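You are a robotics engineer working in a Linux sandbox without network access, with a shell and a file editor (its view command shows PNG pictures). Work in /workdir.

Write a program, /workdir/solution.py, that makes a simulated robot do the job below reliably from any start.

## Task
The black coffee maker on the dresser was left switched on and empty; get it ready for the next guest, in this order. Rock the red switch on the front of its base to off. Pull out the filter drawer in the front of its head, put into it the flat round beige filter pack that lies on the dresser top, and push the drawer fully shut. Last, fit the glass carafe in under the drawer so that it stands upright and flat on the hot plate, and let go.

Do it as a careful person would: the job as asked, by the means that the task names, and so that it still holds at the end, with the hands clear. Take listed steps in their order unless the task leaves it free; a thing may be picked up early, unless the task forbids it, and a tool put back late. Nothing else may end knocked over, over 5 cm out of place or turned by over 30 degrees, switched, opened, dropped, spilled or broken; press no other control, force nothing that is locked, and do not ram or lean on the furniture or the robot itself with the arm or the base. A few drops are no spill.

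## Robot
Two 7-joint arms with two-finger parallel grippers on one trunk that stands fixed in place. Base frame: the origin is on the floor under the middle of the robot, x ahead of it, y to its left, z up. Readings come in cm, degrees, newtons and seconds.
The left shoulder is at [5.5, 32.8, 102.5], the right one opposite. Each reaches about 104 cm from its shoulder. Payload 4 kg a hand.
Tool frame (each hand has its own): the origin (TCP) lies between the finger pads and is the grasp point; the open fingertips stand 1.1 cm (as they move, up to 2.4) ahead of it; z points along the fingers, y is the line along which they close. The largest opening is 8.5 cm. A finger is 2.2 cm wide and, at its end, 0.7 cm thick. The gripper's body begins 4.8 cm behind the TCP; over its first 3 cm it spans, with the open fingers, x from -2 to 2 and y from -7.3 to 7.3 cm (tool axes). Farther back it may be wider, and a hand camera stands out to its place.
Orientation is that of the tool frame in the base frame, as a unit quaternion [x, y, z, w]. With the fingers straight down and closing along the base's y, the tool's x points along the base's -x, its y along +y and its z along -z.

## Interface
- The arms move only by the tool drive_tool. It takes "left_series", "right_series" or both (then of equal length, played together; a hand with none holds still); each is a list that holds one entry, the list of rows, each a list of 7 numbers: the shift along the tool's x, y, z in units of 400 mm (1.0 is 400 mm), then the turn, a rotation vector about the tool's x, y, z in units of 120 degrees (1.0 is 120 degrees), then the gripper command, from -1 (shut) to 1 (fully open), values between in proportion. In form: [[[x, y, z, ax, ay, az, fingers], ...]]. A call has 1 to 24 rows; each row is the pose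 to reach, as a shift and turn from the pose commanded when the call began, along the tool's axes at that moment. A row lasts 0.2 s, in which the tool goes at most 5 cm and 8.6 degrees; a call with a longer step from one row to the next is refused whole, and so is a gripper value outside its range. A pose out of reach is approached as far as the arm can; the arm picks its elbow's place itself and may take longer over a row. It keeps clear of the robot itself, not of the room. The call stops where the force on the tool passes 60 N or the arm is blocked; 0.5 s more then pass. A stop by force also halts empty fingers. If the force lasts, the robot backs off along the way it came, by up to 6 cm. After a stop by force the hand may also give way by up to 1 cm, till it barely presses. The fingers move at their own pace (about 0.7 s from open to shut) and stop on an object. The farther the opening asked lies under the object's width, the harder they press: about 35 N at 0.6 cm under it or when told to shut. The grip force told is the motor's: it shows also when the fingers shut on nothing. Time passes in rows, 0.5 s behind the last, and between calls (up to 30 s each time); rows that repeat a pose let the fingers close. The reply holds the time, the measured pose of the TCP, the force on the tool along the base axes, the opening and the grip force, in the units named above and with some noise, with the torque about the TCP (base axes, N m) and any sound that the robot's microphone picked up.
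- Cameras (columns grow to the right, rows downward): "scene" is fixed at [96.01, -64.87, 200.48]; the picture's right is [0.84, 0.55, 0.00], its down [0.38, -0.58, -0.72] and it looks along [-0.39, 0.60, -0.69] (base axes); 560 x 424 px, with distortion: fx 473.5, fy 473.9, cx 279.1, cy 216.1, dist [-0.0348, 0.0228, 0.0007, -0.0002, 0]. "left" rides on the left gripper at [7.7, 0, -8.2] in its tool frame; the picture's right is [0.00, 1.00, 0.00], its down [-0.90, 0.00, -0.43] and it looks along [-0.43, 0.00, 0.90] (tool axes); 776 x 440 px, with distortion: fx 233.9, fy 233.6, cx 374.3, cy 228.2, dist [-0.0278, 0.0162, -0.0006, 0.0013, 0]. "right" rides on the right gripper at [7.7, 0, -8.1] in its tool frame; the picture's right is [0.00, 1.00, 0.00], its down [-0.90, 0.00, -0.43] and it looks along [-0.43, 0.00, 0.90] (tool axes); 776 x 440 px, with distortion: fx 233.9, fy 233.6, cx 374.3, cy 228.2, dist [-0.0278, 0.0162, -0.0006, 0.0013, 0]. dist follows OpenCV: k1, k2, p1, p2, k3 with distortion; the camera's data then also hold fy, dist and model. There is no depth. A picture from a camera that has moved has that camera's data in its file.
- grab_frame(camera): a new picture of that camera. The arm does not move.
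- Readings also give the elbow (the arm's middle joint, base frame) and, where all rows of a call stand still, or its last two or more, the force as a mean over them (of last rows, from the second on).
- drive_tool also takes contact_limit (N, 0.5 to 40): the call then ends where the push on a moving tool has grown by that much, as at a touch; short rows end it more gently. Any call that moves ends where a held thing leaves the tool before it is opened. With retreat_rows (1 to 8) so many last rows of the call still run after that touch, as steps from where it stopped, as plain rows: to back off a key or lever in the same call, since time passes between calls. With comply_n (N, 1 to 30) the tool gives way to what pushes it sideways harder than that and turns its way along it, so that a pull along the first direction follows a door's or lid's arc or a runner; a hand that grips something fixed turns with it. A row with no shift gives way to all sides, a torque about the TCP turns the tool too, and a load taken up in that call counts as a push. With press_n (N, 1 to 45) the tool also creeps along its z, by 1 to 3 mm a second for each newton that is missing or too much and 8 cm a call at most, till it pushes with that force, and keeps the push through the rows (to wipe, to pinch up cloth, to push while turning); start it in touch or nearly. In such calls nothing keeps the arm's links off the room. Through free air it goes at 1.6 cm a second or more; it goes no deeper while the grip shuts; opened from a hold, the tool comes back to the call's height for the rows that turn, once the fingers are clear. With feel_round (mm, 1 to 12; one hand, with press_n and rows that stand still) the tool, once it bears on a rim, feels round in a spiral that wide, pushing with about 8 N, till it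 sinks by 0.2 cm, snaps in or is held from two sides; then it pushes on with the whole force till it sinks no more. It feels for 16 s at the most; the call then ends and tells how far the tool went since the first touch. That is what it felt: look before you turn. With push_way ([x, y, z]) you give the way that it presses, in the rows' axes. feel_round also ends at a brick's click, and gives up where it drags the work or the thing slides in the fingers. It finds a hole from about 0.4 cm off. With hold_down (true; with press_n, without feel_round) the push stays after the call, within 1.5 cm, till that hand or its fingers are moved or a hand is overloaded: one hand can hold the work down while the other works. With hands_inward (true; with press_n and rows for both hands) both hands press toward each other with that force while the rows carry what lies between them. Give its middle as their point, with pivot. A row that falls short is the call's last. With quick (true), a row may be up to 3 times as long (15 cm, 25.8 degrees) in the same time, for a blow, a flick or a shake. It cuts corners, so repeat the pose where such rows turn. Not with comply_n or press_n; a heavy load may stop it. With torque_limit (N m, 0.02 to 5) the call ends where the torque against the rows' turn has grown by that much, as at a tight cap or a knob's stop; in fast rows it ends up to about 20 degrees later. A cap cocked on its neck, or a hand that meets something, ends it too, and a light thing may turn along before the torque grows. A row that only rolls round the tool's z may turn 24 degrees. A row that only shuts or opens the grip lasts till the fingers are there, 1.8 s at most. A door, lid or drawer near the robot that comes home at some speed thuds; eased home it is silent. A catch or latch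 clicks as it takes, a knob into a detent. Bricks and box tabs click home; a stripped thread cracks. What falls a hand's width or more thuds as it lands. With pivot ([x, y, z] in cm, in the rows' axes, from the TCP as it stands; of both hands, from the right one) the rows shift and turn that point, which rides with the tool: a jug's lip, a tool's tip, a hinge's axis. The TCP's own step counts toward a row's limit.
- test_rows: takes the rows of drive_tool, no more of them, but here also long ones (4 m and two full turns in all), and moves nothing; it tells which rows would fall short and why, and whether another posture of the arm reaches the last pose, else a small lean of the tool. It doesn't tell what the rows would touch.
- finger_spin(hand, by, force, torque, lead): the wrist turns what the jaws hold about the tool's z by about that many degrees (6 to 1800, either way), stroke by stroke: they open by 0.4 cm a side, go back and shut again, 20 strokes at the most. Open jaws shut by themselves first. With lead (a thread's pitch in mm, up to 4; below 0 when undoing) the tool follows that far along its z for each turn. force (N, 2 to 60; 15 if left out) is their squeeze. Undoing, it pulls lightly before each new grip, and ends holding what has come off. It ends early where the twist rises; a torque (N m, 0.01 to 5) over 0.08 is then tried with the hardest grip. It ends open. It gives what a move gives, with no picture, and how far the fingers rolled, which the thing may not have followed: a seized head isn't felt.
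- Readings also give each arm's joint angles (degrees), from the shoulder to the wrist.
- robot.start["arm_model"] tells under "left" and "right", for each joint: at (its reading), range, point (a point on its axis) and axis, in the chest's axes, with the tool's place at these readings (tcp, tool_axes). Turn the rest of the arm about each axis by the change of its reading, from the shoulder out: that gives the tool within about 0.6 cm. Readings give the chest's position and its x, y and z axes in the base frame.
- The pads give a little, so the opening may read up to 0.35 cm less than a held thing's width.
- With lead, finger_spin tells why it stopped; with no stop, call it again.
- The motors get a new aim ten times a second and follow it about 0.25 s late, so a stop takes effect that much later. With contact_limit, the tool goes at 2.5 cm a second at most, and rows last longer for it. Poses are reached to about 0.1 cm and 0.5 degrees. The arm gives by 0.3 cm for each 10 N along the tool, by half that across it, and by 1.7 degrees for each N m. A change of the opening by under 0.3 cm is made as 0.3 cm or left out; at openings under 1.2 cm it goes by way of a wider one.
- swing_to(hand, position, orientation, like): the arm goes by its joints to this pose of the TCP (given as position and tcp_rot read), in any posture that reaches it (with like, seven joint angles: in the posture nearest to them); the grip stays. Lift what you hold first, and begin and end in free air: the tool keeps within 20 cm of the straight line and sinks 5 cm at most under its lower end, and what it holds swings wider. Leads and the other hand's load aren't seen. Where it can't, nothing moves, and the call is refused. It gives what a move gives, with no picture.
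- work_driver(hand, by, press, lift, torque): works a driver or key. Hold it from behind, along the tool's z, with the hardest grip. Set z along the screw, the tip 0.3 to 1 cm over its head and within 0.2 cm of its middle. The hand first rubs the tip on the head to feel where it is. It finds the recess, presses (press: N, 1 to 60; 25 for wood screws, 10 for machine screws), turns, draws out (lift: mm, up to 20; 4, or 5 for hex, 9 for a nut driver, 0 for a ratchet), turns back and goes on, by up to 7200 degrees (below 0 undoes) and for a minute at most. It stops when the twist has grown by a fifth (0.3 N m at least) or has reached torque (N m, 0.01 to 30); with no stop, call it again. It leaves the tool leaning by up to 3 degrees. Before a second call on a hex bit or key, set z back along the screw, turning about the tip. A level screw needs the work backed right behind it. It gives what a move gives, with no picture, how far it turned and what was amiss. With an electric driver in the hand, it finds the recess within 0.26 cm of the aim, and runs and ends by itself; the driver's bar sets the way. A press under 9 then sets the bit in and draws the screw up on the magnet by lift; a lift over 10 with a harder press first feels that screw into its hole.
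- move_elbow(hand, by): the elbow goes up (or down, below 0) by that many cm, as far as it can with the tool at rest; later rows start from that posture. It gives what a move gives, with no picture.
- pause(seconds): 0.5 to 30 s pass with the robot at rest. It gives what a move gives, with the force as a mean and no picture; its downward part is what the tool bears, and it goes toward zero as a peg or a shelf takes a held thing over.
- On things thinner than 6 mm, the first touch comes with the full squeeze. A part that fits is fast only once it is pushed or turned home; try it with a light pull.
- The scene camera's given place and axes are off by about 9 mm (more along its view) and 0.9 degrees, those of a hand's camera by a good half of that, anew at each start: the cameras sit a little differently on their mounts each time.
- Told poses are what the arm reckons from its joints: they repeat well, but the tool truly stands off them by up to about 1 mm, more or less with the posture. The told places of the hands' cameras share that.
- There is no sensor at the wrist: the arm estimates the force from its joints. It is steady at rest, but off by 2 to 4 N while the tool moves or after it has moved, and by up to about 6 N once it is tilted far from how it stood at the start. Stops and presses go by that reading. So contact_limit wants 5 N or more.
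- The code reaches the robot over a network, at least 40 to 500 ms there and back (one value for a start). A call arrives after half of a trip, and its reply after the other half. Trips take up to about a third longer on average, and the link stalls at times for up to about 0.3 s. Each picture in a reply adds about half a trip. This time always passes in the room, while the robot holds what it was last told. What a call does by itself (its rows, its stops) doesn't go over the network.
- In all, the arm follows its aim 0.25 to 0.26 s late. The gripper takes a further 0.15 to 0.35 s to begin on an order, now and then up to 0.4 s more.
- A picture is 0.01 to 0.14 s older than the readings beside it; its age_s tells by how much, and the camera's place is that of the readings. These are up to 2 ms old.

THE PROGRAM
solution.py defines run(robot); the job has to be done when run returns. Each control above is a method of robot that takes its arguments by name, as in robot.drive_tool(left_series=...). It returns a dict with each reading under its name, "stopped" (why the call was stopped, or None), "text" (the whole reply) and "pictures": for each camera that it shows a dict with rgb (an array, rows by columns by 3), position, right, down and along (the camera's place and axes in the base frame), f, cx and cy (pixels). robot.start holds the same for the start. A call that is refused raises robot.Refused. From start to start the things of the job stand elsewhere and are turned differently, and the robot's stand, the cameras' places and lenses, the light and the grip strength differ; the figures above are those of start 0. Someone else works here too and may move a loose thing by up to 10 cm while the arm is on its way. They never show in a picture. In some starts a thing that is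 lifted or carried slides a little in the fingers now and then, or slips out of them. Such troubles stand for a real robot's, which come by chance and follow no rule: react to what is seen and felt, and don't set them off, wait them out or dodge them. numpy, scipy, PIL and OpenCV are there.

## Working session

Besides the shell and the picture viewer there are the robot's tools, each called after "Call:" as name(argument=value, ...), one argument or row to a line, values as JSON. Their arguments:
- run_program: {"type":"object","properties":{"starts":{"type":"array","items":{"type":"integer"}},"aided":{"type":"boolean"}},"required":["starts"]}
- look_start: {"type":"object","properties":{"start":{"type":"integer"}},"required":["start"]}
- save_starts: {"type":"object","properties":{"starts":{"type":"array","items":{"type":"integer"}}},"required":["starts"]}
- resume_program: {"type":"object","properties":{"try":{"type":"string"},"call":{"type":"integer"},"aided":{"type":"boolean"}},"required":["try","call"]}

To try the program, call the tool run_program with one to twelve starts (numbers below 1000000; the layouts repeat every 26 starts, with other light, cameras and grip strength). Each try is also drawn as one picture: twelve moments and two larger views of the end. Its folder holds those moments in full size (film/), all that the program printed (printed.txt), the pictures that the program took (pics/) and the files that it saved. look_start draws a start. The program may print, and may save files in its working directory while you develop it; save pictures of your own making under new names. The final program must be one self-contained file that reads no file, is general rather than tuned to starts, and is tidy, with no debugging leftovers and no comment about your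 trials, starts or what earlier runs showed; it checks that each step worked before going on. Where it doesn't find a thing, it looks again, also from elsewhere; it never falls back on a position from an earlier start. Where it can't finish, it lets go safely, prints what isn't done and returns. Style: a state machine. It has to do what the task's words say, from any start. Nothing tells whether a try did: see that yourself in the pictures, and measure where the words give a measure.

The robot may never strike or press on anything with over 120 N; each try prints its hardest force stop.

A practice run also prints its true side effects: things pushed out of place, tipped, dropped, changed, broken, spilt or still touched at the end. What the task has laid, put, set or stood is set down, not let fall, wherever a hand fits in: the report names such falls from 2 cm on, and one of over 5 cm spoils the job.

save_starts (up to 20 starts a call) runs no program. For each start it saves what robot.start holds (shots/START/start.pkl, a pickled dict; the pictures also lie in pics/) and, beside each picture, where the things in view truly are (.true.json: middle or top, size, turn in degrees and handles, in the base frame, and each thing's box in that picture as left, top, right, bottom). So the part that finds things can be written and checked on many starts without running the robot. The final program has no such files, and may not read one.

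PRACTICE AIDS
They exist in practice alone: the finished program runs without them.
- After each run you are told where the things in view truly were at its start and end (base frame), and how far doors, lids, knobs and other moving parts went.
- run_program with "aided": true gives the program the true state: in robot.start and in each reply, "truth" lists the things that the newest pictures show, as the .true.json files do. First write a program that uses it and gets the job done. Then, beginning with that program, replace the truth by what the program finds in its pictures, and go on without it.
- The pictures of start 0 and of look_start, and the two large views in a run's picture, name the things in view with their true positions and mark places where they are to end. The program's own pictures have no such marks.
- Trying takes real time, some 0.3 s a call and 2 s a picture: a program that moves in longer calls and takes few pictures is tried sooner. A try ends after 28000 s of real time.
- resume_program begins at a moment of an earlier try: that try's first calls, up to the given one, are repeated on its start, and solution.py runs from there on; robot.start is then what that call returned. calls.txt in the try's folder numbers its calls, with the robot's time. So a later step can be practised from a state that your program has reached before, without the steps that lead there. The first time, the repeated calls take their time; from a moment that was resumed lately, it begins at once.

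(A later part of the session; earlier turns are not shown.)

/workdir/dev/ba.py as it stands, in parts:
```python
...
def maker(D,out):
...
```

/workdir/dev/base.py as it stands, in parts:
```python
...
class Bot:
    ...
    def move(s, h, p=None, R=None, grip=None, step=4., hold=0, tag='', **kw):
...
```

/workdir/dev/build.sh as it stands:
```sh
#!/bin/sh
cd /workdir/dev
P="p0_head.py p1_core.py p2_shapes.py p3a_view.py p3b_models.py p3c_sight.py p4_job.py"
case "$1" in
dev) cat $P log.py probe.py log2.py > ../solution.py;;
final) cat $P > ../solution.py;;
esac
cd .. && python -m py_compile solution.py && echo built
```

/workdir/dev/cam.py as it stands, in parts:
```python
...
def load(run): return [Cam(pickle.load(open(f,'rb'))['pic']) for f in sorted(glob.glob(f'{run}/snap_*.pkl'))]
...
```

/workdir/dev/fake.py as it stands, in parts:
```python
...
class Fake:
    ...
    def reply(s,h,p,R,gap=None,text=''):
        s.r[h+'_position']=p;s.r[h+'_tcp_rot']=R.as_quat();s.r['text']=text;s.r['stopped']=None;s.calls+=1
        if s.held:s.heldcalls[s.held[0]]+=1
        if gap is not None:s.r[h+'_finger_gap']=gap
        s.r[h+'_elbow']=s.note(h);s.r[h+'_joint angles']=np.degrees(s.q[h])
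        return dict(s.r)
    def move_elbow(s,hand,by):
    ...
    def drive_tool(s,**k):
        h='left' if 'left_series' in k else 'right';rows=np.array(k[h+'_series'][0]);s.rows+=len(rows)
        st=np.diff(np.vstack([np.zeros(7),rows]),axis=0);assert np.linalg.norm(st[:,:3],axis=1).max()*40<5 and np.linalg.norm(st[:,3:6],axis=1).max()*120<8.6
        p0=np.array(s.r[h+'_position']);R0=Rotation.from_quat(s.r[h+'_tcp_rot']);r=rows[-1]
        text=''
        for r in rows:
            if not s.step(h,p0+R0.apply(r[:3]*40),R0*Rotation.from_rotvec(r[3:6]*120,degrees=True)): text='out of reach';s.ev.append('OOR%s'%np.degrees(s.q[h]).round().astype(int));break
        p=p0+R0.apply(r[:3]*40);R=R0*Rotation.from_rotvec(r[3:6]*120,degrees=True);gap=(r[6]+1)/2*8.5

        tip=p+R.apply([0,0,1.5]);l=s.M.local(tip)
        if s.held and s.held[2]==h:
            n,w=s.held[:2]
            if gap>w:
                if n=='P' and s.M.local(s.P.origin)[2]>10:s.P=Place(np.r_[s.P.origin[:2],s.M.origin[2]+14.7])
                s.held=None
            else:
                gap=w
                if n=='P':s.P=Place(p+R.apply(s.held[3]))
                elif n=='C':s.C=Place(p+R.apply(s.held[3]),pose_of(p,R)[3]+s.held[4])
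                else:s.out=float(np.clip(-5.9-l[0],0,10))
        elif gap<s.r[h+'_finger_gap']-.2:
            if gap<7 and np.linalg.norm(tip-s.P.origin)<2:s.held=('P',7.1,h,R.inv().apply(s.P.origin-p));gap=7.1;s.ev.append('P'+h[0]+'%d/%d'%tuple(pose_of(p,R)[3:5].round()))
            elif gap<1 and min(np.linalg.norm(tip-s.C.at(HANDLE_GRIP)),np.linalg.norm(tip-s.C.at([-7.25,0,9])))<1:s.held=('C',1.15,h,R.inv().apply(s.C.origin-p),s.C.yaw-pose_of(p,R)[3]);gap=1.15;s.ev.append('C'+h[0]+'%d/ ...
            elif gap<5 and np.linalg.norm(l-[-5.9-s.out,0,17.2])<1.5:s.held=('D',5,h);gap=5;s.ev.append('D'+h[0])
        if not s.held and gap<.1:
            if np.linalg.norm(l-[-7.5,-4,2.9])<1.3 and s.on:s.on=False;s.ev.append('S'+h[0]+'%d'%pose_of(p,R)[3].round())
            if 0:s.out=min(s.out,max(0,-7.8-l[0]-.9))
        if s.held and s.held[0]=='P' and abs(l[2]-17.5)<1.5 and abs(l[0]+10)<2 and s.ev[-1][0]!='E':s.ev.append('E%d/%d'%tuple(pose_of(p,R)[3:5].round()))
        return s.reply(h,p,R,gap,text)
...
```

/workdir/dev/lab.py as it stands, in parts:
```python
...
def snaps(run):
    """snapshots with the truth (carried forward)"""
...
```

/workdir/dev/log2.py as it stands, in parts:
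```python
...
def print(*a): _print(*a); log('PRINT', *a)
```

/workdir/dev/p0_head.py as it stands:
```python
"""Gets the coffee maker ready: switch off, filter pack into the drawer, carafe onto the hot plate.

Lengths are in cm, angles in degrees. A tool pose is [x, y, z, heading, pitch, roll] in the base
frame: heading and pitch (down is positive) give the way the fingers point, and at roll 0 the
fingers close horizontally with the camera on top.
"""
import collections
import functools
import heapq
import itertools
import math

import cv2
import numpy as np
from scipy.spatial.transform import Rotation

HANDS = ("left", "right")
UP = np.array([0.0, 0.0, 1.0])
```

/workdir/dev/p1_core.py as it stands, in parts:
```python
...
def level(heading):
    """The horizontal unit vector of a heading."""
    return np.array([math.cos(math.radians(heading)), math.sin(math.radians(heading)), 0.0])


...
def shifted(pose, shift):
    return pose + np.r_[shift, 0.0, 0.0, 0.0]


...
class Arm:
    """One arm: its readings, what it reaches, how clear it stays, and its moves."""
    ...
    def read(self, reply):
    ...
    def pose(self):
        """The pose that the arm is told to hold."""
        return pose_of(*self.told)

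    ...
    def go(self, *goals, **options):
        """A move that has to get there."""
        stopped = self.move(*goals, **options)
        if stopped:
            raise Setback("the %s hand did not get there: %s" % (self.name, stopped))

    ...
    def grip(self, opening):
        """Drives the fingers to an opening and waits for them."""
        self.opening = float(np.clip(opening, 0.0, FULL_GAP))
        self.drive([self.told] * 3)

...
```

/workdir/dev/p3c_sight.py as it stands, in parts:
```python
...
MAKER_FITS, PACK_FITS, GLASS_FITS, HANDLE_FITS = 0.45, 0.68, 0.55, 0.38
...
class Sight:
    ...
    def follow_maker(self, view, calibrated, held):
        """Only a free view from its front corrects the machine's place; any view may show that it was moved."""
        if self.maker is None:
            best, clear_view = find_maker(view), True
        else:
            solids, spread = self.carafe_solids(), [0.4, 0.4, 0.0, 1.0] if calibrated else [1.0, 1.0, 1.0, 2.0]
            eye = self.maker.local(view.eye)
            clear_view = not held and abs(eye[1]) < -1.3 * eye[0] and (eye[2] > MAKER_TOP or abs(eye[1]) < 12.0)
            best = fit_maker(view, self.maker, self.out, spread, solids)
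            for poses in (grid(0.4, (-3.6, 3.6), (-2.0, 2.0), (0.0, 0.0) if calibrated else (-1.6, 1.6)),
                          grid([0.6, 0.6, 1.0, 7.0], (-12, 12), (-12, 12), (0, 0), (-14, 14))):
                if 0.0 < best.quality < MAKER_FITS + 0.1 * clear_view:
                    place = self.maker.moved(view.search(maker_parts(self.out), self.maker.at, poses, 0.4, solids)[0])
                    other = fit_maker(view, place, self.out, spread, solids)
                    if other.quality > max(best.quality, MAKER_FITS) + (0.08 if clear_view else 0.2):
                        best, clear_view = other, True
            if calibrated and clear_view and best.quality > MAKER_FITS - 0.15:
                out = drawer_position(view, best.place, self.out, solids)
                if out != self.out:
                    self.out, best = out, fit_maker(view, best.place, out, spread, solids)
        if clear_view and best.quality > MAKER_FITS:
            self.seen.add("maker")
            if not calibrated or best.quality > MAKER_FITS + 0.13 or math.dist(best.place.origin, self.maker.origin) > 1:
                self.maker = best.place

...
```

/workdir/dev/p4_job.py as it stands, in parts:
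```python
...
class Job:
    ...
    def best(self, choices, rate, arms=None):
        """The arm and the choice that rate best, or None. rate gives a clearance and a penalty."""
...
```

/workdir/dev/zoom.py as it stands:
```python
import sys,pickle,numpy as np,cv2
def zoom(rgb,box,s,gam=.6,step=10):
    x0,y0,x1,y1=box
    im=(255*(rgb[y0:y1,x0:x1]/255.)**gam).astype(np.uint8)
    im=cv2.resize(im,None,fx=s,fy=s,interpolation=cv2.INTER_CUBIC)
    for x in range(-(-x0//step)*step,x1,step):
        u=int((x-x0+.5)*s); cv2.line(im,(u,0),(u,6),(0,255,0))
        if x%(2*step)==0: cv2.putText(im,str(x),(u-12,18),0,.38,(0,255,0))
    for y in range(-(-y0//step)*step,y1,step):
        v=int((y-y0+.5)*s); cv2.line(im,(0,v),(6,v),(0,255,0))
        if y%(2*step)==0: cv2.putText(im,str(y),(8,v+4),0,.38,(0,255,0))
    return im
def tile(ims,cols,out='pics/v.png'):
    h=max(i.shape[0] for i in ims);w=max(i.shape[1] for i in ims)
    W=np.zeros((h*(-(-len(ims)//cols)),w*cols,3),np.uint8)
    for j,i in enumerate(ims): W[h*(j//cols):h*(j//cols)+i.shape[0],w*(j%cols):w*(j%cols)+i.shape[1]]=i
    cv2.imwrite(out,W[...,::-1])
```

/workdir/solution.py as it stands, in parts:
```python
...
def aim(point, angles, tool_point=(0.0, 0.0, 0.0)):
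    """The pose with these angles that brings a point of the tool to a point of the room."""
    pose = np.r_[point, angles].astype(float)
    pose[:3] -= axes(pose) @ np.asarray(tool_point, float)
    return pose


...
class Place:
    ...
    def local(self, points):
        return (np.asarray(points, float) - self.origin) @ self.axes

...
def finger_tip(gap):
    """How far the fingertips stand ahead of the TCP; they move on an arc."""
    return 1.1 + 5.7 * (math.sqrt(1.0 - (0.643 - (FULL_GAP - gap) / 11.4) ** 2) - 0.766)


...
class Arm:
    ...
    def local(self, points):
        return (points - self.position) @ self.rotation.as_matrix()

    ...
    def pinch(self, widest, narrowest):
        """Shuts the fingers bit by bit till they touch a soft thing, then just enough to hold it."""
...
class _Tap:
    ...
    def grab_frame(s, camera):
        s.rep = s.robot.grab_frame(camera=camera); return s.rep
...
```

```bash
cd /workdir; python - <<'E'
def sub(f,a,b,n=1):
    s=open(f).read();assert s.count(a)==n,(f,a,s.count(a));open(f,'w').write(s.replace(a,b))
sub('dev/fake.py',"        if gap is not None:s.r[h+'_finger_gap']=gap\n","        if gap is not None:s.r[h+'_finger_gap']=gap\n        s.r[h+'_gripper_force']=12. if s.held and s.held[2]==h else 0.\n")
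sub('dev/fake.py',"if gap<7 and np","if gap<7.1 and np")
sub('dev/p3c_sight.py','''            if not calibrated or best.quality > MAKER_FITS + 0.13 or math.dist(best.place.origin, self.maker.origin) > 1:
                self.maker = best.place''','''            sure = not calibrated or best.quality > MAKER_FITS + 0.13
            if sure or math.dist(best.place.origin, self.maker.origin) > 1.0:
                self.maker = best.place''')
E
dev/build.sh dev; export OMP_NUM_THREADS=1; timeout 550 python dev/fake.py - $(seq 0 12) > /tmp/a.txt 2>&1 & timeout 550 python dev/fake.py - $(seq 13 25) > /tmp/b.txt 2>&1; wait; cat /tmp/a.txt /tmp/b.txt | cut -c1-200
```

```text
built
0 [-14.   6.] [ -2. -26.] 51 call3 Sl0 Dl Pl-20/30 Pl-20/30 E-45/38 Dl calr3 Cr31/22 s-20 y0 | 37 looks 106s 3s 
1 [-17.   9.] [ -6. -27.] 1 call3 Sl0 Dl Pl-20/30 Pl-20/30 E-45/38 Dl Cl-19/22 s-20 y0 | 34 looks 94s 4s 
2 [-18.   7.] [  2. -25.] -31 call3 Sl0 Dl Pl-20/30 Pl-20/30 E-45/46 Dl Cl-31/22 s0 y0 | 34 looks 94s 3s 
3 [-19.  10.] [  5. -18.] -83 call3 Sl0 Dl Pl-20/30 Pl-20/30 E-45/50 Dl calr3 Cr-3/22 s80 y-30 | 36 looks 107s 2s 
4 [-17.   8.] [ -2. -32.] 78 call3 Sl0 Dl Pl-20/30 Pl-20/30 E-45/51 Dl calr3 Cr58/22 s-20 y0 | 37 looks 110s 3s 
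5 [-18.   4.] [-21. -22.] -123 call3 Sl0 Dl Pl-20/30 Pl-20/30 E-45/40 Dl Cl-93/22 s30 y0 | 33 looks 99s 2s 
6 [-16.   5.] [-20. -10.] 109 call3 Sl-40 Dl Pl-20/30 Pl-20/30 E-45/38 Dl calr3 Cr89/22 s-20 y0 | 36 looks 116s 3s 
7 [-18.  10.] [-15. -25.] -105 call3 Sl0 Dl Pl-20/30 Pl-20/30 E-45/46 Dl Cl-75/22 s30 y0 | 34 looks 98s 3s 
8 [-14.   4.] [-17. -19.] -53 call3 Sl0 Dl Pl-30/30 Pl-30/30 E-45/44 Dl Cl-43/22 s10 y0 | 34 looks 93s 3s 
9 [-13.   3.] [-22. -11.] 97 call3 Sl-30 Pl-20/30 Pl-20/30 Dl Pl-10/30 Pl-10/30 E-45/51 Dl calr3 Cr77/22 s-20 y0 | 41 looks 130s 4s 
10 [-14.  10.] [ -4. -21.] 148 call3 Sl0 Dl Pl-20/30 Pl-20/30 E-45/50 Dl calr3 Cr68/22 s-80 y59 | 36 looks 109s 2s 
11 [-17.  10.] [-16. -22.] 57 call3 Sl0 Dl Pl-10/30 Pl-10/30 E-45/51 Dl calr3 Cr37/22 s-20 y0 | 37 looks 107s 4s 
12 [-18.  11.] [-12. -28.] 45 call3 Sl0 Dl Pl-10/30 Pl-10/30 E-45/47 Dl calr3 Cr35/22 s-10 y0 | 37 looks 106s 4s 
13 [-18.   7.] [-18. -20.] 40 call3 Sl0 Dl Pl-20/30 Pl-20/30 E-45/46 Dl calr3 Cr30/22 s-10 y0 | 37 looks 105s 4s 
14 [-15.   3.] [-15. -21.] -27 call3 Sl0 Dl Pl-30/30 Pl-30/30 E-45/44 Dl Cl-37/22 s-10 y0 | 34 looks 92s 4s 
15 [-16.   5.] [-22. -25.] -93 call3 Sl0 Dl Pl-20/30 Pl-20/30 E-45/39 Dl Cl-73/22 s20 y0 | 34 looks 95s 3s 
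16 [-14.   9.] [-15. -28.] 37 call3 Sl0 Dl Pl-20/30 Pl-20/30 E-45/51 Dl calr3 Cr27/22 s-10 y0 | 37 looks 105s 3s 
17 [-15.   9.] [-21. -21.] 113 call3 Sl0 Dl Pl-10/30 Pl-10/30 E-45/47 Dl calr3 Cr93/22 s-20 y15 | 37 looks 109s 3s 
18 [-17.  11.] [ -7. -34.] 25 call3 Sl0 Dl Pl-10/30 Pl-10/30 E-45/47 Dl calr3 Cr15/22 s-10 y0 | 37 looks 106s 4s 
19 [-15.   4.] [-22. -15.] -157 call3 Sl-10 Dl Pl-30/30 Pl-30/30 E-45/44 Dl Cl-87/22 s70 y-44 | 33 looks 99s 2s 
20 [-14.   6.] [-20. -24.] -77 call3 Sl0 Dl Pl-20/30 Pl-20/30 E-45/46 Dl Cl-57/22 s20 y0 | 34 looks 95s 3s 
21 [-12.  12.] [-10. -33.] -71 call3 Sl0 Dl Pl-10/30 Pl-10/30 E-45/51 Dl Cl-61/22 s10 y0 | 34 looks 96s 3s 
22 [-14.  11.] [-15. -25.] 12 calr3 Sr-45 Dr Pr-15/30 Pr-15/30 E0/51 Dr Cr-13/32 s20 y0 | 32 looks 93s 2s 
23 [-12.  10.] [-19. -36.] -127 call3 Sl0 Dl Pl-10/30 Pl-10/30 E-45/47 Dl Cl-87/22 s40 y-14 | 34 looks 98s 2s 
24 [-14.   8.] [ -1. -31.] -122 call3 Sl0 Dl Pl-20/30 Pl-20/30 E-45/39 Dl Cl-42/14 s80 y-45 | 33 looks 98s 2s 
25 [-13.  10.] [ -2. -32.] 94 call3 Sl0 Dl Pl-20/30 Pl-20/30 E-45/38 Dl calr3 Cr54/14 s-40 y15 | 36 looks 111s 3s 
```

Call:
run_program(
  starts=[30,38,27,24,9,10],
  aided=true,
)

```text
start 30: the program ran to its end; ended at 331 s after 218 calls; force stops 0; side effects: none; picture: runs/026_start30/film.png
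truly, at the start (base frame, cm): coffee maker switch middle [66.2, 2.5, 116.3], turned to 12.0 degrees (shut -12.0, open 12.0); coffee maker filter drawer middle [72.1, 6.5, 131.1], slid to 0.0 (shut 0.0, open 10.0); regular coffee filter pack middle [55.8, 14.5, 115.7], turned 149.0 degrees; coffee carafe middle [70.7, -27.6, 119.9], turned 78.0 degrees; coffee maker hot plate top [72.8, 6.5, 117.5], turned -90.0 degrees; television power key middle [71.4, 24.6, 126.0], slid to -0.0 (shut 0.0, open 0.2); top dresser drawer middle [62.3, 51.3, 90.7], slid to 0.0 (shut 0.0, open 35.2); television channel up key middle [71.4, 24.6, 129.0], slid to -0.0 (shut 0.0, open 0.2); television channel down key middle [71.4, 24.6, 132.0], slid to -0.0 (shut 0.0, open 0.2); television volume up key middle [71.4, 24.6, 135.0], slid to -0.0 (shut 0.0, open 0.2); television volume down key middle [71.4, 24.6, 138.0], slid to -0.0 (shut 0.0, open 0.2)
truly, at the end (base frame, cm): coffee maker switch middle [66.3, 2.6, 116.2], turned to -12.0 degrees (shut -12.0, open 12.0); coffee maker filter drawer middle [72.3, 6.5, 131.1], slid to 0.0 (shut 0.0, open 10.0); coffee carafe middle [70.9, 6.5, 122.4], turned 0.0 degrees; coffee maker hot plate top [73.0, 6.5, 117.5], turned -90.0 degrees; television volume down key middle [71.4, 24.6, 138.0], slid to -0.0 (shut 0.0, open 0.2); television volume up key middle [71.4, 24.6, 135.0], slid to -0.0 (shut 0.0, open 0.2); television channel down key middle [71.4, 24.6, 132.0], slid to -0.0 (shut 0.0, open 0.2); television channel up key middle [71.4, 24.6, 129.0], slid to -0.0 (shut 0.0, open 0.2); television power key middle [71.4, 24.6, 126.0], slid to -0.0 (shut 0.0, open 0.2); television middle [72.0, 65.2, 142.2], turned -90.0 degrees
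truly, parts that move: coffee maker switch turns from -12 (shut) to 12 (open) degrees: 12 at the start, -12 to 12 on the way, -12 at the end; coffee maker filter drawer slides from 0 (shut) to 100 (open) mm: 0 at the start, 0 to 100 on the way, 0 at the end; television power key slides from 0 (shut) to 2 (open) mm: -0 at the start, -0 to -0 on the way, -0 at the end; top dresser drawer slides from 0 (shut) to 352 (open) mm: 0 at the start, 0 to 0 on the way, 0 at the end; television channel up key slides from 0 (shut) to 2 (open) mm: -0 at the start, -0 to -0 on the way, -0 at the end; television channel down key slides from 0 (shut) to 2 (open) mm: -0 at the start, -0 to -0 on the way, -0 at the end; television volume up key slides from 0 (shut) to 2 (open) mm: -0 at the start, -0 to -0 on the way, -0 at the end; television volume down key slides from 0 (shut) to 2 (open) mm: -0 at the start, -0 to -0 on the way, -0 at the end
The coffee maker is ready.

start 38: the program ran to its end; ended at 317 s after 203 calls; force stops 0; side effects: none; picture: runs/026_start38/film.png
truly, at the start (base frame, cm): coffee maker switch middle [71.2, 7.5, 116.3], turned to 12.0 degrees (shut -12.0, open 12.0); coffee maker filter drawer middle [77.1, 11.5, 131.1], slid to 0.0 (shut 0.0, open 10.0); regular coffee filter pack middle [59.7, 22.5, 115.7], turned -56.0 degrees; coffee carafe middle [64.3, -17.7, 119.9], turned 45.0 degrees; coffee maker hot plate top [77.8, 11.5, 117.5], turned -90.0 degrees; top dresser drawer middle [67.3, 56.3, 90.7], slid to 0.0 (shut 0.0, open 35.2)
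truly, at the end (base frame, cm): coffee maker switch middle [71.0, 7.3, 116.2], turned to -12.0 degrees (shut -12.0, open 12.0); coffee maker filter drawer middle [76.9, 11.4, 131.1], slid to 0.0 (shut 0.0, open 10.0); coffee carafe middle [75.7, 11.1, 122.4], turned -1.0 degrees; coffee maker hot plate top [77.6, 11.4, 117.5], turned -90.0 degrees; television volume down key middle [76.4, 29.6, 138.0], slid to -0.0 (shut 0.0, open 0.2); television volume up key middle [76.4, 29.6, 135.0], slid to -0.0 (shut 0.0, open 0.2); television channel down key middle [76.4, 29.6, 132.0], slid to -0.0 (shut 0.0, open 0.2); television channel up key middle [76.4, 29.6, 129.0], slid to -0.0 (shut 0.0, open 0.2); television power key middle [76.4, 29.6, 126.0], slid to -0.0 (shut 0.0, open 0.2)
truly, parts that move: coffee maker switch turns from -12 (shut) to 12 (open) degrees: 12 at the start, -12 to 12 on the way, -12 at the end; coffee maker filter drawer slides from 0 (shut) to 100 (open) mm: 0 at the start, 0 to 100 on the way, 0 at the end; top dresser drawer slides from 0 (shut) to 352 (open) mm: 0 at the start, 0 to 0 on the way, 0 at the end; television volume down key slides from 0 (shut) to 2 (open) mm: -0 at the start, -0 to -0 on the way, -0 at the end; television volume up key slides from 0 (shut) to 2 (open) mm: -0 at the start, -0 to -0 on the way, -0 at the end; television channel down key slides from 0 (shut) to 2 (open) mm: -0 at the start, -0 to -0 on the way, -0 at the end; television channel up key slides from 0 (shut) to 2 (open) mm: -0 at the start, -0 to -0 on the way, -0 at the end; television power key slides from 0 (shut) to 2 (open) mm: -0 at the start, -0 to -0 on the way, -0 at the end
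load_pack: the left hand did not get there: stopped in row 5 (left hand): the held thing left the tool; the commanded pose is now the measured one
The coffee maker is ready.

start 27: the program ran to its end; ended at 260 s after 182 calls; force stops 0; side effects: none; picture: runs/026_start27/film.png
truly, at the start (base frame, cm): coffee maker switch middle [76.2, -2.5, 116.3], turned to 12.0 degrees (shut -12.0, open 12.0); coffee maker filter drawer middle [82.1, 1.5, 131.1], slid to 0.0 (shut 0.0, open 10.0); regular coffee filter pack middle [65.5, 10.5, 115.7], turned 135.0 degrees; coffee carafe middle [74.7, -25.4, 119.9], turned 1.0 degrees; coffee maker hot plate top [82.8, 1.5, 117.5], turned -90.0 degrees; top dresser drawer middle [72.3, 46.3, 90.7], slid to 0.0 (shut 0.0, open 35.2)
truly, at the end (base frame, cm): coffee maker switch middle [76.7, -2.7, 116.2], turned to -12.0 degrees (shut -12.0, open 12.0); coffee maker filter drawer middle [82.6, 1.3, 131.1], slid to 0.0 (shut 0.0, open 10.0); coffee carafe middle [81.5, 1.1, 122.4], turned -1.0 degrees; coffee maker hot plate top [83.3, 1.3, 117.5], turned -90.0 degrees; television volume down key middle [81.4, 19.6, 138.0], slid to -0.0 (shut 0.0, open 0.2); television volume up key middle [81.4, 19.6, 135.0], slid to -0.0 (shut 0.0, open 0.2); television channel down key middle [81.4, 19.6, 132.0], slid to -0.0 (shut 0.0, open 0.2); television channel up key middle [81.4, 19.6, 129.0], slid to -0.0 (shut 0.0, open 0.2); television power key middle [81.4, 19.6, 126.0], slid to -0.0 (shut 0.0, open 0.2)
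truly, parts that move: coffee maker switch turns from -12 (shut) to 12 (open) degrees: 12 at the start, -12 to 12 on the way, -12 at the end; coffee maker filter drawer slides from 0 (shut) to 100 (open) mm: 0 at the start, 0 to 100 on the way, 0 at the end; top dresser drawer slides from 0 (shut) to 352 (open) mm: 0 at the start, 0 to 0 on the way, 0 at the end; television volume down key slides from 0 (shut) to 2 (open) mm: -0 at the start, -0 to -0 on the way, -0 at the end; television volume up key slides from 0 (shut) to 2 (open) mm: -0 at the start, -0 to -0 on the way, -0 at the end; television channel down key slides from 0 (shut) to 2 (open) mm: -0 at the start, -0 to -0 on the way, -0 at the end; television channel up key slides from 0 (shut) to 2 (open) mm: -0 at the start, -0 to -0 on the way, -0 at the end; television power key slides from 0 (shut) to 2 (open) mm: -0 at the start, -0 to -0 on the way, -0 at the end
load_pack: the left hand did not get there: stopped in row 5 (left hand): the held thing left the tool; the commanded pose is now the measured one
The coffee maker is ready.

start 24: the program ran to its end; ended at 273 s after 177 calls; force stops 0; side effects: none; picture: runs/026_start24/film.png
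truly, at the start (base frame, cm): coffee maker switch middle [76.2, 2.5, 116.3], turned to 12.0 degrees (shut -12.0, open 12.0); coffee maker filter drawer middle [82.1, 6.5, 131.1], slid to 0.0 (shut 0.0, open 10.0); regular coffee filter pack middle [68.3, 14.5, 115.7], turned 51.0 degrees; coffee carafe middle [83.0, -22.4, 119.9], turned -122.0 degrees; coffee maker hot plate top [82.8, 6.5, 117.5], turned -90.0 degrees
truly, at the end (base frame, cm): coffee maker switch middle [75.9, 2.6, 116.2], turned to -12.0 degrees (shut -12.0, open 12.0); coffee maker filter drawer middle [81.9, 6.6, 131.1], slid to 0.0 (shut 0.0, open 10.0); coffee carafe middle [81.2, 8.2, 122.4], turned -46.0 degrees; coffee maker hot plate top [82.6, 6.6, 117.5], turned -90.0 degrees; television volume down key middle [81.4, 24.6, 138.0], slid to -0.0 (shut 0.0, open 0.2); television volume up key middle [81.4, 24.6, 135.0], slid to -0.0 (shut 0.0, open 0.2); television channel down key middle [81.4, 24.6, 132.0], slid to -0.0 (shut 0.0, open 0.2); television channel up key middle [81.4, 24.6, 129.0], slid to -0.0 (shut 0.0, open 0.2); television power key middle [81.4, 24.6, 126.0], slid to -0.0 (shut 0.0, open 0.2)
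truly, parts that move: coffee maker switch turns from -12 (shut) to 12 (open) degrees: 12 at the start, -12 to 12 on the way, -12 at the end; coffee maker filter drawer slides from 0 (shut) to 100 (open) mm: 0 at the start, 0 to 100 on the way, 0 at the end; television volume down key slides from 0 (shut) to 2 (open) mm: -0 at the start, -0 to -0 on the way, -0 at the end; television volume up key slides from 0 (shut) to 2 (open) mm: -0 at the start, -0 to -0 on the way, -0 at the end; television channel down key slides from 0 (shut) to 2 (open) mm: -0 at the start, -0 to -0 on the way, -0 at the end; television channel up key slides from 0 (shut) to 2 (open) mm: -0 at the start, -0 to -0 on the way, -0 at the end; television power key slides from 0 (shut) to 2 (open) mm: -0 at the start, -0 to -0 on the way, -0 at the end
The coffee maker is ready.

start 9: the program ran to its end; ended at 404 s after 261 calls; force stops 0; side effects: none; picture: runs/026_start9/film.png
truly, at the start (base frame, cm): coffee maker switch middle [66.2, 7.5, 116.3], turned to 12.0 degrees (shut -12.0, open 12.0); coffee maker filter drawer middle [72.1, 11.5, 131.1], slid to 0.0 (shut 0.0, open 10.0); regular coffee filter pack middle [59.4, 15.0, 115.7], turned 111.0 degrees; coffee carafe middle [51.4, -1.3, 119.9], turned 97.0 degrees; coffee maker hot plate top [72.8, 11.5, 117.5], turned -90.0 degrees; television power key middle [71.4, 29.6, 126.0], slid to -0.0 (shut 0.0, open 0.2); television channel up key middle [71.4, 29.6, 129.0], slid to -0.0 (shut 0.0, open 0.2); television channel down key middle [71.4, 29.6, 132.0], slid to -0.0 (shut 0.0, open 0.2); top dresser drawer middle [62.3, 56.3, 90.7], slid to 0.0 (shut 0.0, open 35.2); television volume up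 key middle [71.4, 29.6, 135.0], slid to -0.0 (shut 0.0, open 0.2); television volume down key middle [71.4, 29.6, 138.0], slid to -0.0 (shut 0.0, open 0.2)
truly, at the end (base frame, cm): coffee maker switch middle [66.4, 7.4, 116.2], turned to -12.0 degrees (shut -12.0, open 12.0); coffee maker filter drawer middle [72.4, 11.4, 131.1], slid to 0.0 (shut 0.0, open 10.0); coffee carafe middle [71.2, 11.3, 122.4], turned -1.0 degrees; coffee maker hot plate top [73.1, 11.4, 117.5], turned -90.0 degrees; television volume down key middle [71.4, 29.6, 138.0], slid to -0.0 (shut 0.0, open 0.2); television volume up key middle [71.4, 29.6, 135.0], slid to -0.0 (shut 0.0, open 0.2); television channel down key middle [71.4, 29.6, 132.0], slid to -0.0 (shut 0.0, open 0.2); television channel up key middle [71.4, 29.6, 129.0], slid to -0.0 (shut 0.0, open 0.2); television power key middle [71.4, 29.6, 126.0], slid to -0.0 (shut 0.0, open 0.2); television middle [72.0, 70.2, 142.2], turned -90.0 degrees
truly, parts that move: coffee maker switch turns from -12 (shut) to 12 (open) degrees: 12 at the start, -12 to 12 on the way, -12 at the end; coffee maker filter drawer slides from 0 (shut) to 100 (open) mm: 0 at the start, 0 to 100 on the way, 0 at the end; television power key slides from 0 (shut) to 2 (open) mm: -0 at the start, -0 to -0 on the way, -0 at the end; television channel up key slides from 0 (shut) to 2 (open) mm: -0 at the start, -0 to -0 on the way, -0 at the end; television channel down key slides from 0 (shut) to 2 (open) mm: -0 at the start, -0 to -0 on the way, -0 at the end; top dresser drawer slides from 0 (shut) to 352 (open) mm: 0 at the start, 0 to 0 on the way, 0 at the end; television volume up key slides from 0 (shut) to 2 (open) mm: -0 at the start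, -0 to -0 on the way, -0 at the end; television volume down key slides from 0 (shut) to 2 (open) mm: -0 at the start, -0 to -0 on the way, -0 at the end
The coffee maker is ready.

start 10: the program ran to its end; ended at 296 s after 209 calls; force stops 0; side effects: none; picture: runs/026_start10/film.png
truly, at the start (base frame, cm): coffee maker switch middle [66.2, -2.5, 116.3], turned to 12.0 degrees (shut -12.0, open 12.0); coffee maker filter drawer middle [72.1, 1.5, 131.1], slid to 0.0 (shut 0.0, open 10.0); regular coffee filter pack middle [59.2, 11.2, 115.7], turned -173.0 degrees; coffee carafe middle [70.6, -21.1, 119.9], turned 148.0 degrees; coffee maker hot plate top [72.8, 1.5, 117.5], turned -90.0 degrees; top dresser drawer middle [62.3, 46.3, 90.7], slid to 0.0 (shut 0.0, open 35.2); television power key middle [71.4, 19.6, 126.0], slid to -0.0 (shut 0.0, open 0.2); television channel up key middle [71.4, 19.6, 129.0], slid to -0.0 (shut 0.0, open 0.2); television channel down key middle [71.4, 19.6, 132.0], slid to -0.0 (shut 0.0, open 0.2); television volume up key middle [71.4, 19.6, 135.0], slid to -0.0 (shut 0.0, open 0.2); television volume down key middle [71.4, 19.6, 138.0], slid to -0.0 (shut 0.0, open 0.2)
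truly, at the end (base frame, cm): coffee maker switch middle [66.2, -2.4, 116.2], turned to -12.0 degrees (shut -12.0, open 12.0); coffee maker filter drawer middle [72.1, 1.5, 131.1], slid to 0.0 (shut 0.0, open 10.0); coffee carafe middle [71.9, -0.2, 122.4], turned 61.0 degrees; coffee maker hot plate top [72.8, 1.5, 117.5], turned -90.0 degrees; television volume down key middle [71.4, 19.6, 138.0], slid to -0.0 (shut 0.0, open 0.2); television volume up key middle [71.4, 19.6, 135.0], slid to -0.0 (shut 0.0, open 0.2); television channel down key middle [71.4, 19.6, 132.0], slid to -0.0 (shut 0.0, open 0.2); television channel up key middle [71.4, 19.6, 129.0], slid to -0.0 (shut 0.0, open 0.2); television power key middle [71.4, 19.6, 126.0], slid to -0.0 (shut 0.0, open 0.2); television middle [72.0, 60.2, 142.2], turned -90.0 degrees
truly, parts that move: coffee maker switch turns from -12 (shut) to 12 (open) degrees: 12 at the start, -12 to 12 on the way, -12 at the end; coffee maker filter drawer slides from 0 (shut) to 100 (open) mm: 0 at the start, 0 to 100 on the way, 0 at the end; top dresser drawer slides from 0 (shut) to 352 (open) mm: 0 at the start, 0 to 0 on the way, 0 at the end; television power key slides from 0 (shut) to 2 (open) mm: -0 at the start, -0 to -0 on the way, -0 at the end; television channel up key slides from 0 (shut) to 2 (open) mm: -0 at the start, -0 to -0 on the way, -0 at the end; television channel down key slides from 0 (shut) to 2 (open) mm: -0 at the start, -0 to -0 on the way, -0 at the end; television volume up key slides from 0 (shut) to 2 (open) mm: -0 at the start, -0 to -0 on the way, -0 at the end; television volume down key slides from 0 (shut) to 2 (open) mm: -0 at the start, -0 to -0 on the way, -0 at the end
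The coffee maker is ready.
```

```bash
cd /workdir; for r in 026_start38 026_start27; do echo == $r; grep -n -m1 "left the tool" -B17 -A8 runs/$r/log.txt | grep -v ERR | sed 's/ q\[.*\] e\[[^]]*\]//' | cut -c1-190; done; for r in 30 24 9 10; do echo == $r; grep "pinch\|lower_pack" runs/026_start$r/log.txt | grep -o " g[0-9./]* " | tr -d '\n'; echo; done
```

```text
== 026_start38
108-l 120.0 grip<pinch             [59.4, 22.5, 116.85, -10.26, 30.26, -0.34] F[1.8, 0.7, -2.1] g7.60/0 
109-l 122.2 grip<pinch             [59.39, 22.5, 116.86, -10.15, 30.26, -0.22] F[1.7, 0.8, -2.1] g7.25/16 
110-l 123.6 take_pack<load_pack    [59.42, 22.54, 117.67, -10.15, 30.26, -0.22] F[1.3, 0.6, -2.8] g7.25/16 
111-l 125.4 carry<lower_pack       [59.27, 22.73, 121.37, -16.96, 32.15, -0.4] F[1.0, 1.0, -1.9] g7.25/16 
112-l 126.8 mind_elbow<carry       [59.27, 22.7, 121.37, -16.96, 32.15, -0.4] F[1.4, 0.9, -1.7] g7.25/16 
113-l 128.2 carry<lower_pack       [59.15, 22.87, 125.17, -23.72, 34.55, -0.11] F[1.4, 1.5, -2.6] g7.25/16 
114-l 129.6 mind_elbow<carry       [59.15, 22.83, 125.12, -23.57, 34.47, 0.04] F[1.8, 1.0, -2.3] g7.25/16 
115-l 131.0 carry<lower_pack       [59.06, 23.0, 128.92, -30.24, 36.47, 0.13] F[1.0, 1.7, -2.3] g7.25/16 
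116-l 132.3 carry<lower_pack       [58.93, 23.16, 132.66, -37.31, 38.57, -0.32] F[1.5, 1.0, -3.3] g7.25/16 
117-l 133.9 mind_elbow<carry       [58.93, 23.2, 132.65, -37.25, 38.55, -0.38] F[0.9, 1.2, -2.3] g7.25/16 
118-l 135.3 carry<lower_pack       [58.77, 23.25, 136.4, -44.58, 40.44, -0.6] F[1.5, 1.2, -1.5] g7.25/16 
119-l 136.6 carry<lower_pack       [58.64, 23.47, 140.2, -51.22, 42.58, -0.38] F[0.8, 1.0, -2.9] g7.25/16 
120-l 138.2 carry<lower_pack       [62.42, 18.06, 139.45, -48.21, 42.37, -0.35] F[1.2, 1.4, -2.3] g7.25/16 
121-l 139.9 carry<lower_pack       [66.1, 12.79, 138.84, -45.34, 42.11, -0.46] F[1.6, 1.0, -1.4] g7.25/16 
122-LOOK 16 lower_pack     l 0.0s q m0.48 seen  lamp None out 10.00 M[77.51 11.39 114.96 -0.06]
123-TRUTH lower_pack maker [ 77.5  11.5 115. ] 0.0 0 sw -12.0 dr 10.0 pack [-11.3   1.3  21.9] 12 car [-11.73 -27.73   0.  ] 45.0 0
125:l 142.1 lower_pack<load_pack   [67.15, 11.67, 136.69, -45.11, 44.76, -0.15] F[0.9, 1.3, -1.4] g6.88/0 stopped in row 5 (left hand): the held thing left the tool; the commanded pose is no
126-PRINT load_pack: the left hand did not get there: stopped in row 5 (left hand): the held thing left the tool; the commanded pose is now the measured one
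127-l 143.5 grip<release           [67.15, 11.67, 136.7, -45.11, 44.76, -0.15] F[0.7, 2.0, -1.7] g6.88/0 
128-l 145.6 let_go<attempt         [64.02, 14.69, 140.76, -45.02, 44.53, -0.01] F[0.7, 0.5, -2.6] g6.88/0 
129-LOOK 17 search         l 1.1s q m0.54 c0.79 h0.49 p0.87 seen cgmp lamp None out 10.00 M[77.51 11.39 114.96 -0.06] P[-10.46  1.10 14.69] C[-11.79 -27.81  0.00 45.12]
130-TRUTH search maker [ 77.5  11.5 115. ] 0.0 0 sw -12.0 dr 10.0 pack [-10.5   1.1  14.7] 0 car [-11.73 -27.73   0.  ] 45.0 0
132-l 148.5 grip<travel            [64.03, 14.68, 140.76, -45.02, 44.53, -0.01] F[0.8, 0.5, -2.6] g6.88/0 
133-l 150.1 travel<slide_drawer    [62.84, 14.85, 139.59, -39.57, 41.1, -0.27] F[1.4, 1.4, -0.9] g6.88/0 
== 026_start27
86-LOOK 14 close_in       l 0.3s q m0.66 c0.62 h0.62 p1.04 seen cgp lamp None out 10.00 M[82.78  1.39 114.91 -0.41] P[-17.25  8.87  0.00] C[-5.59 -28.38 -0.01 -0.74]
87-TRUTH close_in maker [ 82.7   1.5 115. ] 0.0 0 sw -12.0 dr 9.99 pack [-17.2   9.    0. ] 0 car [ -5.92 -26.86   0.  ] 1.0 0
89-l  87.9 close_in<take_pack     [62.68, 11.52, 118.49, -20.08, 29.93, 0.29] F[2.8, -0.7, 3.3] g8.53/0 
90-LOOK 15 close_in       l 0.5s q m0.69 c0.67 h0.58 p1.04 g43.57 seen cgmp lamp False out 10.00 M[82.91  1.22 114.91 -0.18] P[-17.37  9.15  0.00] C[-5.83 -28.27 -0.00  1.14]
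91-TRUTH close_in maker [ 82.7   1.5 115. ] 0.0 0 sw -12.0 dr 9.99 pack [-17.2   9.    0. ] 0 car [ -5.92 -26.86   0.  ] 1.0 0
93-l  90.0 take_pack<load_pack    [64.88, 10.7, 118.3, -20.08, 29.93, 0.29] F[0.7, -1.0, 4.2] g8.53/0 
94-l  91.6 feel<take_pack         [65.33, 10.55, 117.28, -20.08, 29.93, 0.29] F[1.9, -0.2, 4.0] g8.53/0 
95-l  93.8 feel<take_pack         [65.31, 10.54, 116.49, -20.14, 29.63, -0.02] F[0.6, 0.3, 9.1] g8.53/0 
96-l  94.8 take_pack<load_pack    [65.31, 10.56, 116.8, -20.19, 29.92, 0.17] F[0.9, -1.3, 2.9] g8.53/0 
97-l  96.4 grip<pinch             [65.31, 10.56, 116.8, -20.19, 29.92, 0.17] F[0.9, -1.4, 3.0] g7.72/0 
98-l  97.6 grip<pinch             [65.31, 10.56, 116.8, -20.17, 29.82, 0.19] F[1.1, -1.5, 2.9] g7.45/0 
99-l  98.8 grip<pinch             [65.29, 10.56, 116.83, -20.25, 29.77, 0.27] F[0.8, -1.1, 3.6] g7.34/6 
100-l 100.4 grip<pinch             [65.29, 10.56, 116.83, -20.25, 29.77, 0.27] F[1.0, -1.3, 3.1] g7.68/0 
101-l 102.0 grip<pinch             [65.29, 10.54, 116.88, -20.17, 29.82, 0.19] F[0.6, -1.6, 3.9] g7.34/9 
102-l 103.2 take_pack<load_pack    [65.38, 10.53, 117.61, -20.25, 29.77, 0.27] F[0.1, -0.8, 2.2] g7.34/10 
103:l 105.3 carry<lower_pack       [64.54, 10.8, 124.65, -28.36, 30.25, 0.23] F[0.7, -1.4, 1.2] g6.97/0 stopped in row 5 (left hand): the held thing left the tool; the commanded pose is now 
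104-PRINT load_pack: the left hand did not get there: stopped in row 5 (left hand): the held thing left the tool; the commanded pose is now the measured one
105-l 106.5 grip<release           [64.53, 10.79, 124.65, -28.25, 30.28, 0.34] F[0.6, -1.2, 1.1] g6.97/0 
106-l 108.1 let_go<attempt         [59.99, 13.22, 127.63, -28.25, 30.28, 0.34] F[2.2, -1.4, 3.2] g6.97/0 
107-LOOK 16 search         l 0.7s q m0.59 c0.70 h0.71 p0.93 g34.99 seen cgmp lamp False out 10.00 M[82.88  1.14 114.91  0.09] P[-18.34  9.94  0.00] C[-6.08 -27.57  0.00 -2.15]
108-TRUTH search maker [ 82.7   1.5 115. ] 0.0 0 sw -12.0 dr 9.99 pack [-18.3   9.6   0. ] 0 car [ -5.92 -26.86   0.  ] 1.0 0
110-l 110.9 grip<travel            [60.02, 13.23, 127.63, -28.36, 30.25, 0.23] F[2.2, -1.4, 3.2] g8.53/0 
111-l 112.1 travel<close_in        [56.91, 13.75, 129.89, -19.89, 30.06, 0.06] F[1.5, -1.0, 6.3] g8.53/0 
== 30
 g7.73/0  g7.39/0  g7.28/8  g7.59/0  g7.25/16  g7.25/16  g7.25/15  g7.25/16  g7.25/16  g7.25/15  g7.25/16  g7.25/16  g7.25/16  g7.25/16  g7.73/0 
== 24
 g7.71/0  g7.45/0  g7.13/0  g7.05/8  g7.37/0  g6.99/10  g6.99/10  g6.99/10  g6.99/9  g6.99/10  g6.99/10  g6.99/10  g6.99/9  g6.99/9  g7.45/0 
== 9
 g7.72/0  g7.44/0  g7.36/8  g7.65/0  g7.32/12  g7.72/0  g7.48/0  g7.36/8  g7.68/0  g7.36/12  g7.36/12  g7.36/12  g7.36/12  g7.36/12  g7.36/12  g7.36/12  g7.36/11  g7.36/12  g7.36/12  g7.36/12  g7.36/12  g7.80/0 
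== 10
 g7.71/0  g7.45/0  g7.26/3  g7.60/0  g7.26/9  g7.26/10  g7.26/9  g7.26/10  g7.26/10  g7.26/10  g7.26/10  g7.26/10  g7.26/9  g7.26/10  g7.71/0 
```

```bash
cd /workdir; OMP_NUM_THREADS=1 python - <<'E'
exec(open('/workdir/dev/lab.py').read())
for run in sorted(os.listdir('runs')):
    if not (run[:3] in ('020','022','023','026')): continue
    try: L=snaps(run)
    except Exception as e: continue
    row=[];prev=None
    for d in L:
        held=d.get('held')
        if held=='carafe' and 'tool' in d and 'coffee carafe' in d['names']:
            R=Rotation.from_quat(d['quat']);c=d['K']['coffee carafe']
            loc=R.inv().apply(np.array(c['centre'])-d['position'])
            if prev is None or np.abs(loc-prev).max()>.2: row.append('%s %s t%d'%(d['tag'][:2],loc if prev is None else loc-prev,c['tilt']));prev=loc
    print(run,' | '.join(row))
E
```

```text
020_start10 
020_start24 29 [-1.13  6.23  2.53] t4
020_start3 28 [-0.83  6.23  2.64] t3
020_start6 28 [ 1.5  -2.15  7.05] t1
020_start7 26 [0.75 3.28 6.69] t4 | 29 [-0.33 -0.02  0.1 ] t7
020_start9 28 [ 1.51 -2.26  7.12] t1
022_start0 29 [ 1.36 -2.2   7.17] t1 | 31 [-0.2   0.02  0.02] t0
022_start6 29 [ 1.53 -2.18  6.84] t1
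023_start22 12 [ 1.49 -2.2   7.24] t1
023_start27 31 [ 1.4  -2.45  7.11] t1
023_start28 27 [ 1.64 -0.02  7.4 ] t0 | 28 [-0.31  0.06  0.15] t2
023_start30 
023_start34 27 [1.49 1.1  7.46] t0
023_start37 29 [ 1.31 -2.16  7.41] t1 | 33 [-0.17 -0.05  0.22] t0
023_start38 
023_start39 29 [ 1.56 -1.18  7.42] t0
026_start10 28 [-0.96 -6.21  2.52] t5
026_start24 25 [-0.7   6.05  2.48] t3 | 26 [-0.47  0.03  0.8 ] t3
026_start27 30 [ 1.57 -2.3   6.97] t1
026_start30 29 [ 1.25 -2.38  8.01] t1 | 30 [-0.48 -0.06  0.24] t1
026_start38 29 [ 1.62 -1.03  7.37] t0
026_start9 33 [ 1.49 -2.15  7.16] t1 | 34 [-0.39  0.01  0.09] t4 | 36 [-0.29 -0.05 -0.02] t0
```

```bash
cd /workdir; grep " 94.8 s\| 103.2 s\| 102.0 s" runs/026_start27/calls.txt; cat dev/p0_head.py dev/p1_core.py > /tmp/base.py; cat /tmp/base.py - > solution.py <<'E'
def run(robot):
    robot.start['arm_model']=__import__('pickle').load(open('/workdir/shots/1/start.pkl','rb'))['arm_model']
    robot.start.setdefault('chest position',[0,0,102.48]);robot.start.setdefault('chest axes',np.eye(3))
    arm=Arm(robot,'left');home=arm.pose.copy()
    for da,dz in ((0,0),(0,.3),(0,.6),(0,.9),(-.4,0),(-.8,0),(-1.2,0),(.4,0),(.8,0),(1.2,0),(1.6,0)):
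        arm.grip(8.5);arm.go(shifted(home,dz*UP+da*level(home[3])),step=.5);row=[]
        for op in np.arange(7.7,5.5,-.32):
            arm.grip(op);row.append('%.2f/%.0f'%(arm.gap,arm.squeeze))
            if arm.squeeze>8:break
        t=[t for t in robot.grab_frame(camera='left')['truth'] if 'pack' in t['name']][0]
        print(da,dz,arm.position,row,arm.force,t['centre'],t['yaw'],t['tilt'])
E
```

```text
62 94.8 s drive_tool
67 102.0 s drive_tool
68 103.2 s drive_tool
```

Call:
resume_program(
  try="026_start27",
  call=62,
  aided=true,
)

```text
start 27: the program ran to its end; ended at 198 s after 85 calls; force stops 0; side effects: coffee pack is still touched; picture: runs/027_start27/film.png
truly, at the start (base frame, cm): coffee maker switch middle [76.2, -2.5, 116.3], turned to 12.0 degrees (shut -12.0, open 12.0); coffee maker filter drawer middle [82.1, 1.5, 131.1], slid to 0.0 (shut 0.0, open 10.0); regular coffee filter pack middle [65.5, 10.5, 115.7], turned 135.0 degrees; coffee carafe middle [74.7, -25.4, 119.9], turned 1.0 degrees; coffee maker hot plate top [82.8, 1.5, 117.5], turned -90.0 degrees; top dresser drawer middle [72.3, 46.3, 90.7], slid to 0.0 (shut 0.0, open 35.2)
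truly, at the end (base frame, cm): coffee maker switch middle [76.0, -2.4, 116.2], turned to -12.0 degrees (shut -12.0, open 12.0); coffee maker filter drawer middle [72.0, 1.6, 131.1], slid to 9.99 (shut 0.0, open 10.0); regular coffee filter pack middle [66.0, 10.4, 115.7], turned 136.0 degrees; brewer basket top [72.7, 1.6, 129.7], turned -90.0 degrees; coffee carafe middle [74.7, -25.4, 119.9], turned 1.0 degrees; coffee maker hot plate top [82.7, 1.5, 117.5], turned -90.0 degrees; television power key middle [81.4, 19.6, 126.0], slid to -0.0 (shut 0.0, open 0.2); television channel up key middle [81.4, 19.6, 129.0], slid to -0.0 (shut 0.0, open 0.2); coffee maker middle [86.9, 1.5, 125.8], turned -90.0 degrees; television channel down key middle [81.4, 19.6, 132.0], slid to -0.0 (shut 0.0, open 0.2); television volume up key middle [81.4, 19.6, 135.0], slid to -0.0 (shut 0.0, open 0.2); television volume down key middle [81.4, 19.6, 138.0], slid to -0.0 (shut 0.0, open 0.2); coffee maker water tank middle [93.5, 1.5, 125.2], turned -90.0 degrees; coffee maker cord middle [107.2, -9.6, 115.6]
truly, parts that move: coffee maker switch turns from -12 (shut) to 12 (open) degrees: 12 at the start, -12 to 12 on the way, -12 at the end; coffee maker filter drawer slides from 0 (shut) to 100 (open) mm: 0 at the start, 0 to 99.9 on the way, 99.9 at the end; top dresser drawer slides from 0 (shut) to 352 (open) mm: 0 at the start, 0 to 0 on the way, 0 at the end; television power key slides from 0 (shut) to 2 (open) mm: -0 at the start, -0 to -0 on the way, -0 at the end; television channel up key slides from 0 (shut) to 2 (open) mm: -0 at the start, -0 to -0 on the way, -0 at the end; television channel down key slides from 0 (shut) to 2 (open) mm: -0 at the start, -0 to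 -0 on the way, -0 at the end; television volume up key slides from 0 (shut) to 2 (open) mm: -0 at the start, -0 to -0 on the way, -0 at the end; television volume down key slides from 0 (shut) to 2 (open) mm: -0 at the start, -0 to -0 on the way, -0 at the end
0 0 [ 65.28  10.55 116.85] ['7.72/0', '7.45/0', '7.34/6', '7.31/14'] [ 0.7 -1.3  3.7] [65.6, 10.5, 115.7] 135.0 0
0 0.3 [ 65.33  10.54 117.1 ] ['7.72/0', '7.45/0', '7.31/4', '7.24/14'] [ 0.3 -1.5  3. ] [65.7, 10.4, 115.7] 134.0 0
0 0.6 [ 65.3   10.54 117.84] ['7.72/0', '7.45/0', '7.11/0', '6.77/0', '6.53/2', '6.19/3', '5.95/4'] [-0.2 -0.1 12. ] [65.8, 10.4, 115.7] 133.0 0
0 0.9 [ 65.32  10.53 117.94] ['7.72/0', '7.41/0', '7.11/0', '6.80/0', '6.39/0', '6.15/1', '5.68/2'] [ 1.6 -1.5  7.4] [65.8, 10.4, 115.7] 134.0 0
-0.4 0 [ 64.97  10.66 116.82] ['7.72/0', '7.45/0', '7.28/4', '7.24/13'] [ 0.3 -1.2  4.6] [65.9, 10.5, 115.7] 134.0 0
-0.8 0 [ 64.59  10.83 116.85] ['7.72/0', '7.41/0', '7.24/2', '7.17/10'] [-0.3 -3.3  5. ] [66.0, 10.5, 115.7] 135.0 0
-1.2 0 [ 64.28  10.98 116.8 ] ['7.72/0', '7.45/0', '7.17/0', '7.00/7', '6.97/15'] [ 0.1 -2.8  5.6] [66.0, 10.5, 115.7] 134.0 0
0.4 0 [ 65.73  10.41 116.84] ['7.72/0', '7.45/0', '7.34/5', '7.31/15'] [ 0.  -1.8  3.8] [66.0, 10.4, 115.7] 134.0 0
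0.8 0 [ 66.06  10.27 116.83] ['7.72/0', '7.45/0', '7.31/3', '7.24/13'] [ 0.4 -2.6  4.6] [66.0, 10.3, 115.7] 134.0 0
1.2 0 [ 66.47  10.12 116.83] ['7.72/0', '7.41/0', '7.24/2', '7.21/10'] [ 1.4 -2.9  3.8] [66.0, 10.3, 115.7] 134.0 0
1.6 0 [ 66.86   9.95 116.9 ] ['7.72/0', '7.45/0', '7.11/0', '7.00/6', '6.87/14'] [ 0.7 -3.9  7.5] [66.0, 10.4, 115.7] 136.0 1
```

```bash
cd /workdir; cat /tmp/base.py - > solution.py <<'E'
def run(robot):
    global LIGHT_PINCH
    robot.start['arm_model']=__import__('pickle').load(open('/workdir/shots/1/start.pkl','rb'))['arm_model']
    robot.start.setdefault('chest position',[0,0,102.48]);robot.start.setdefault('chest axes',np.eye(3))
    arm=Arm(robot,'left');home=arm.pose.copy()
    def where():
        t=[t for t in robot.grab_frame(camera='left')['truth'] if 'pack' in t['name']][0];return np.array(t['centre'])
    for rep in range(3):
      for a,h,LIGHT_PINCH in ((.6,.15,.4),(.3,.03,.4),(.3,.03,.6),(.2,.15,1.)):
        arm.grip(8.5);arm.go(shifted(arm.pose,2*UP) if arm.pose[2]<118 else arm.pose);P=where()
        g=aim(np.r_[P[:2],114.91+h]+a*level(-20),(-20,30,0),(-1.1,0,finger_tip(7.1)))
        arm.go(shifted(g,1.5*UP),g,step=1.);arm.pinch(7.7,6.2);s='%.2f/%.0f'%(arm.gap,arm.squeeze);row=[]
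        arm.go(shifted(g,.8*UP),step=.5);p0=arm.local(where())
        for dz in (7,2,7,2,7,2):
            st=arm.move(shifted(g,dz*UP),step=2.2);row.append('%.2f/%.0f'%(arm.gap,arm.squeeze))
            if st: row.append('DROP');break
        d=arm.local(where())-p0
        if not st: arm.move(g,step=.5)
        print(a,h,LIGHT_PINCH,s,row,p0.round(2),d.round(2))
    arm.grip(8.5)
E
```

```text
(no output)
```

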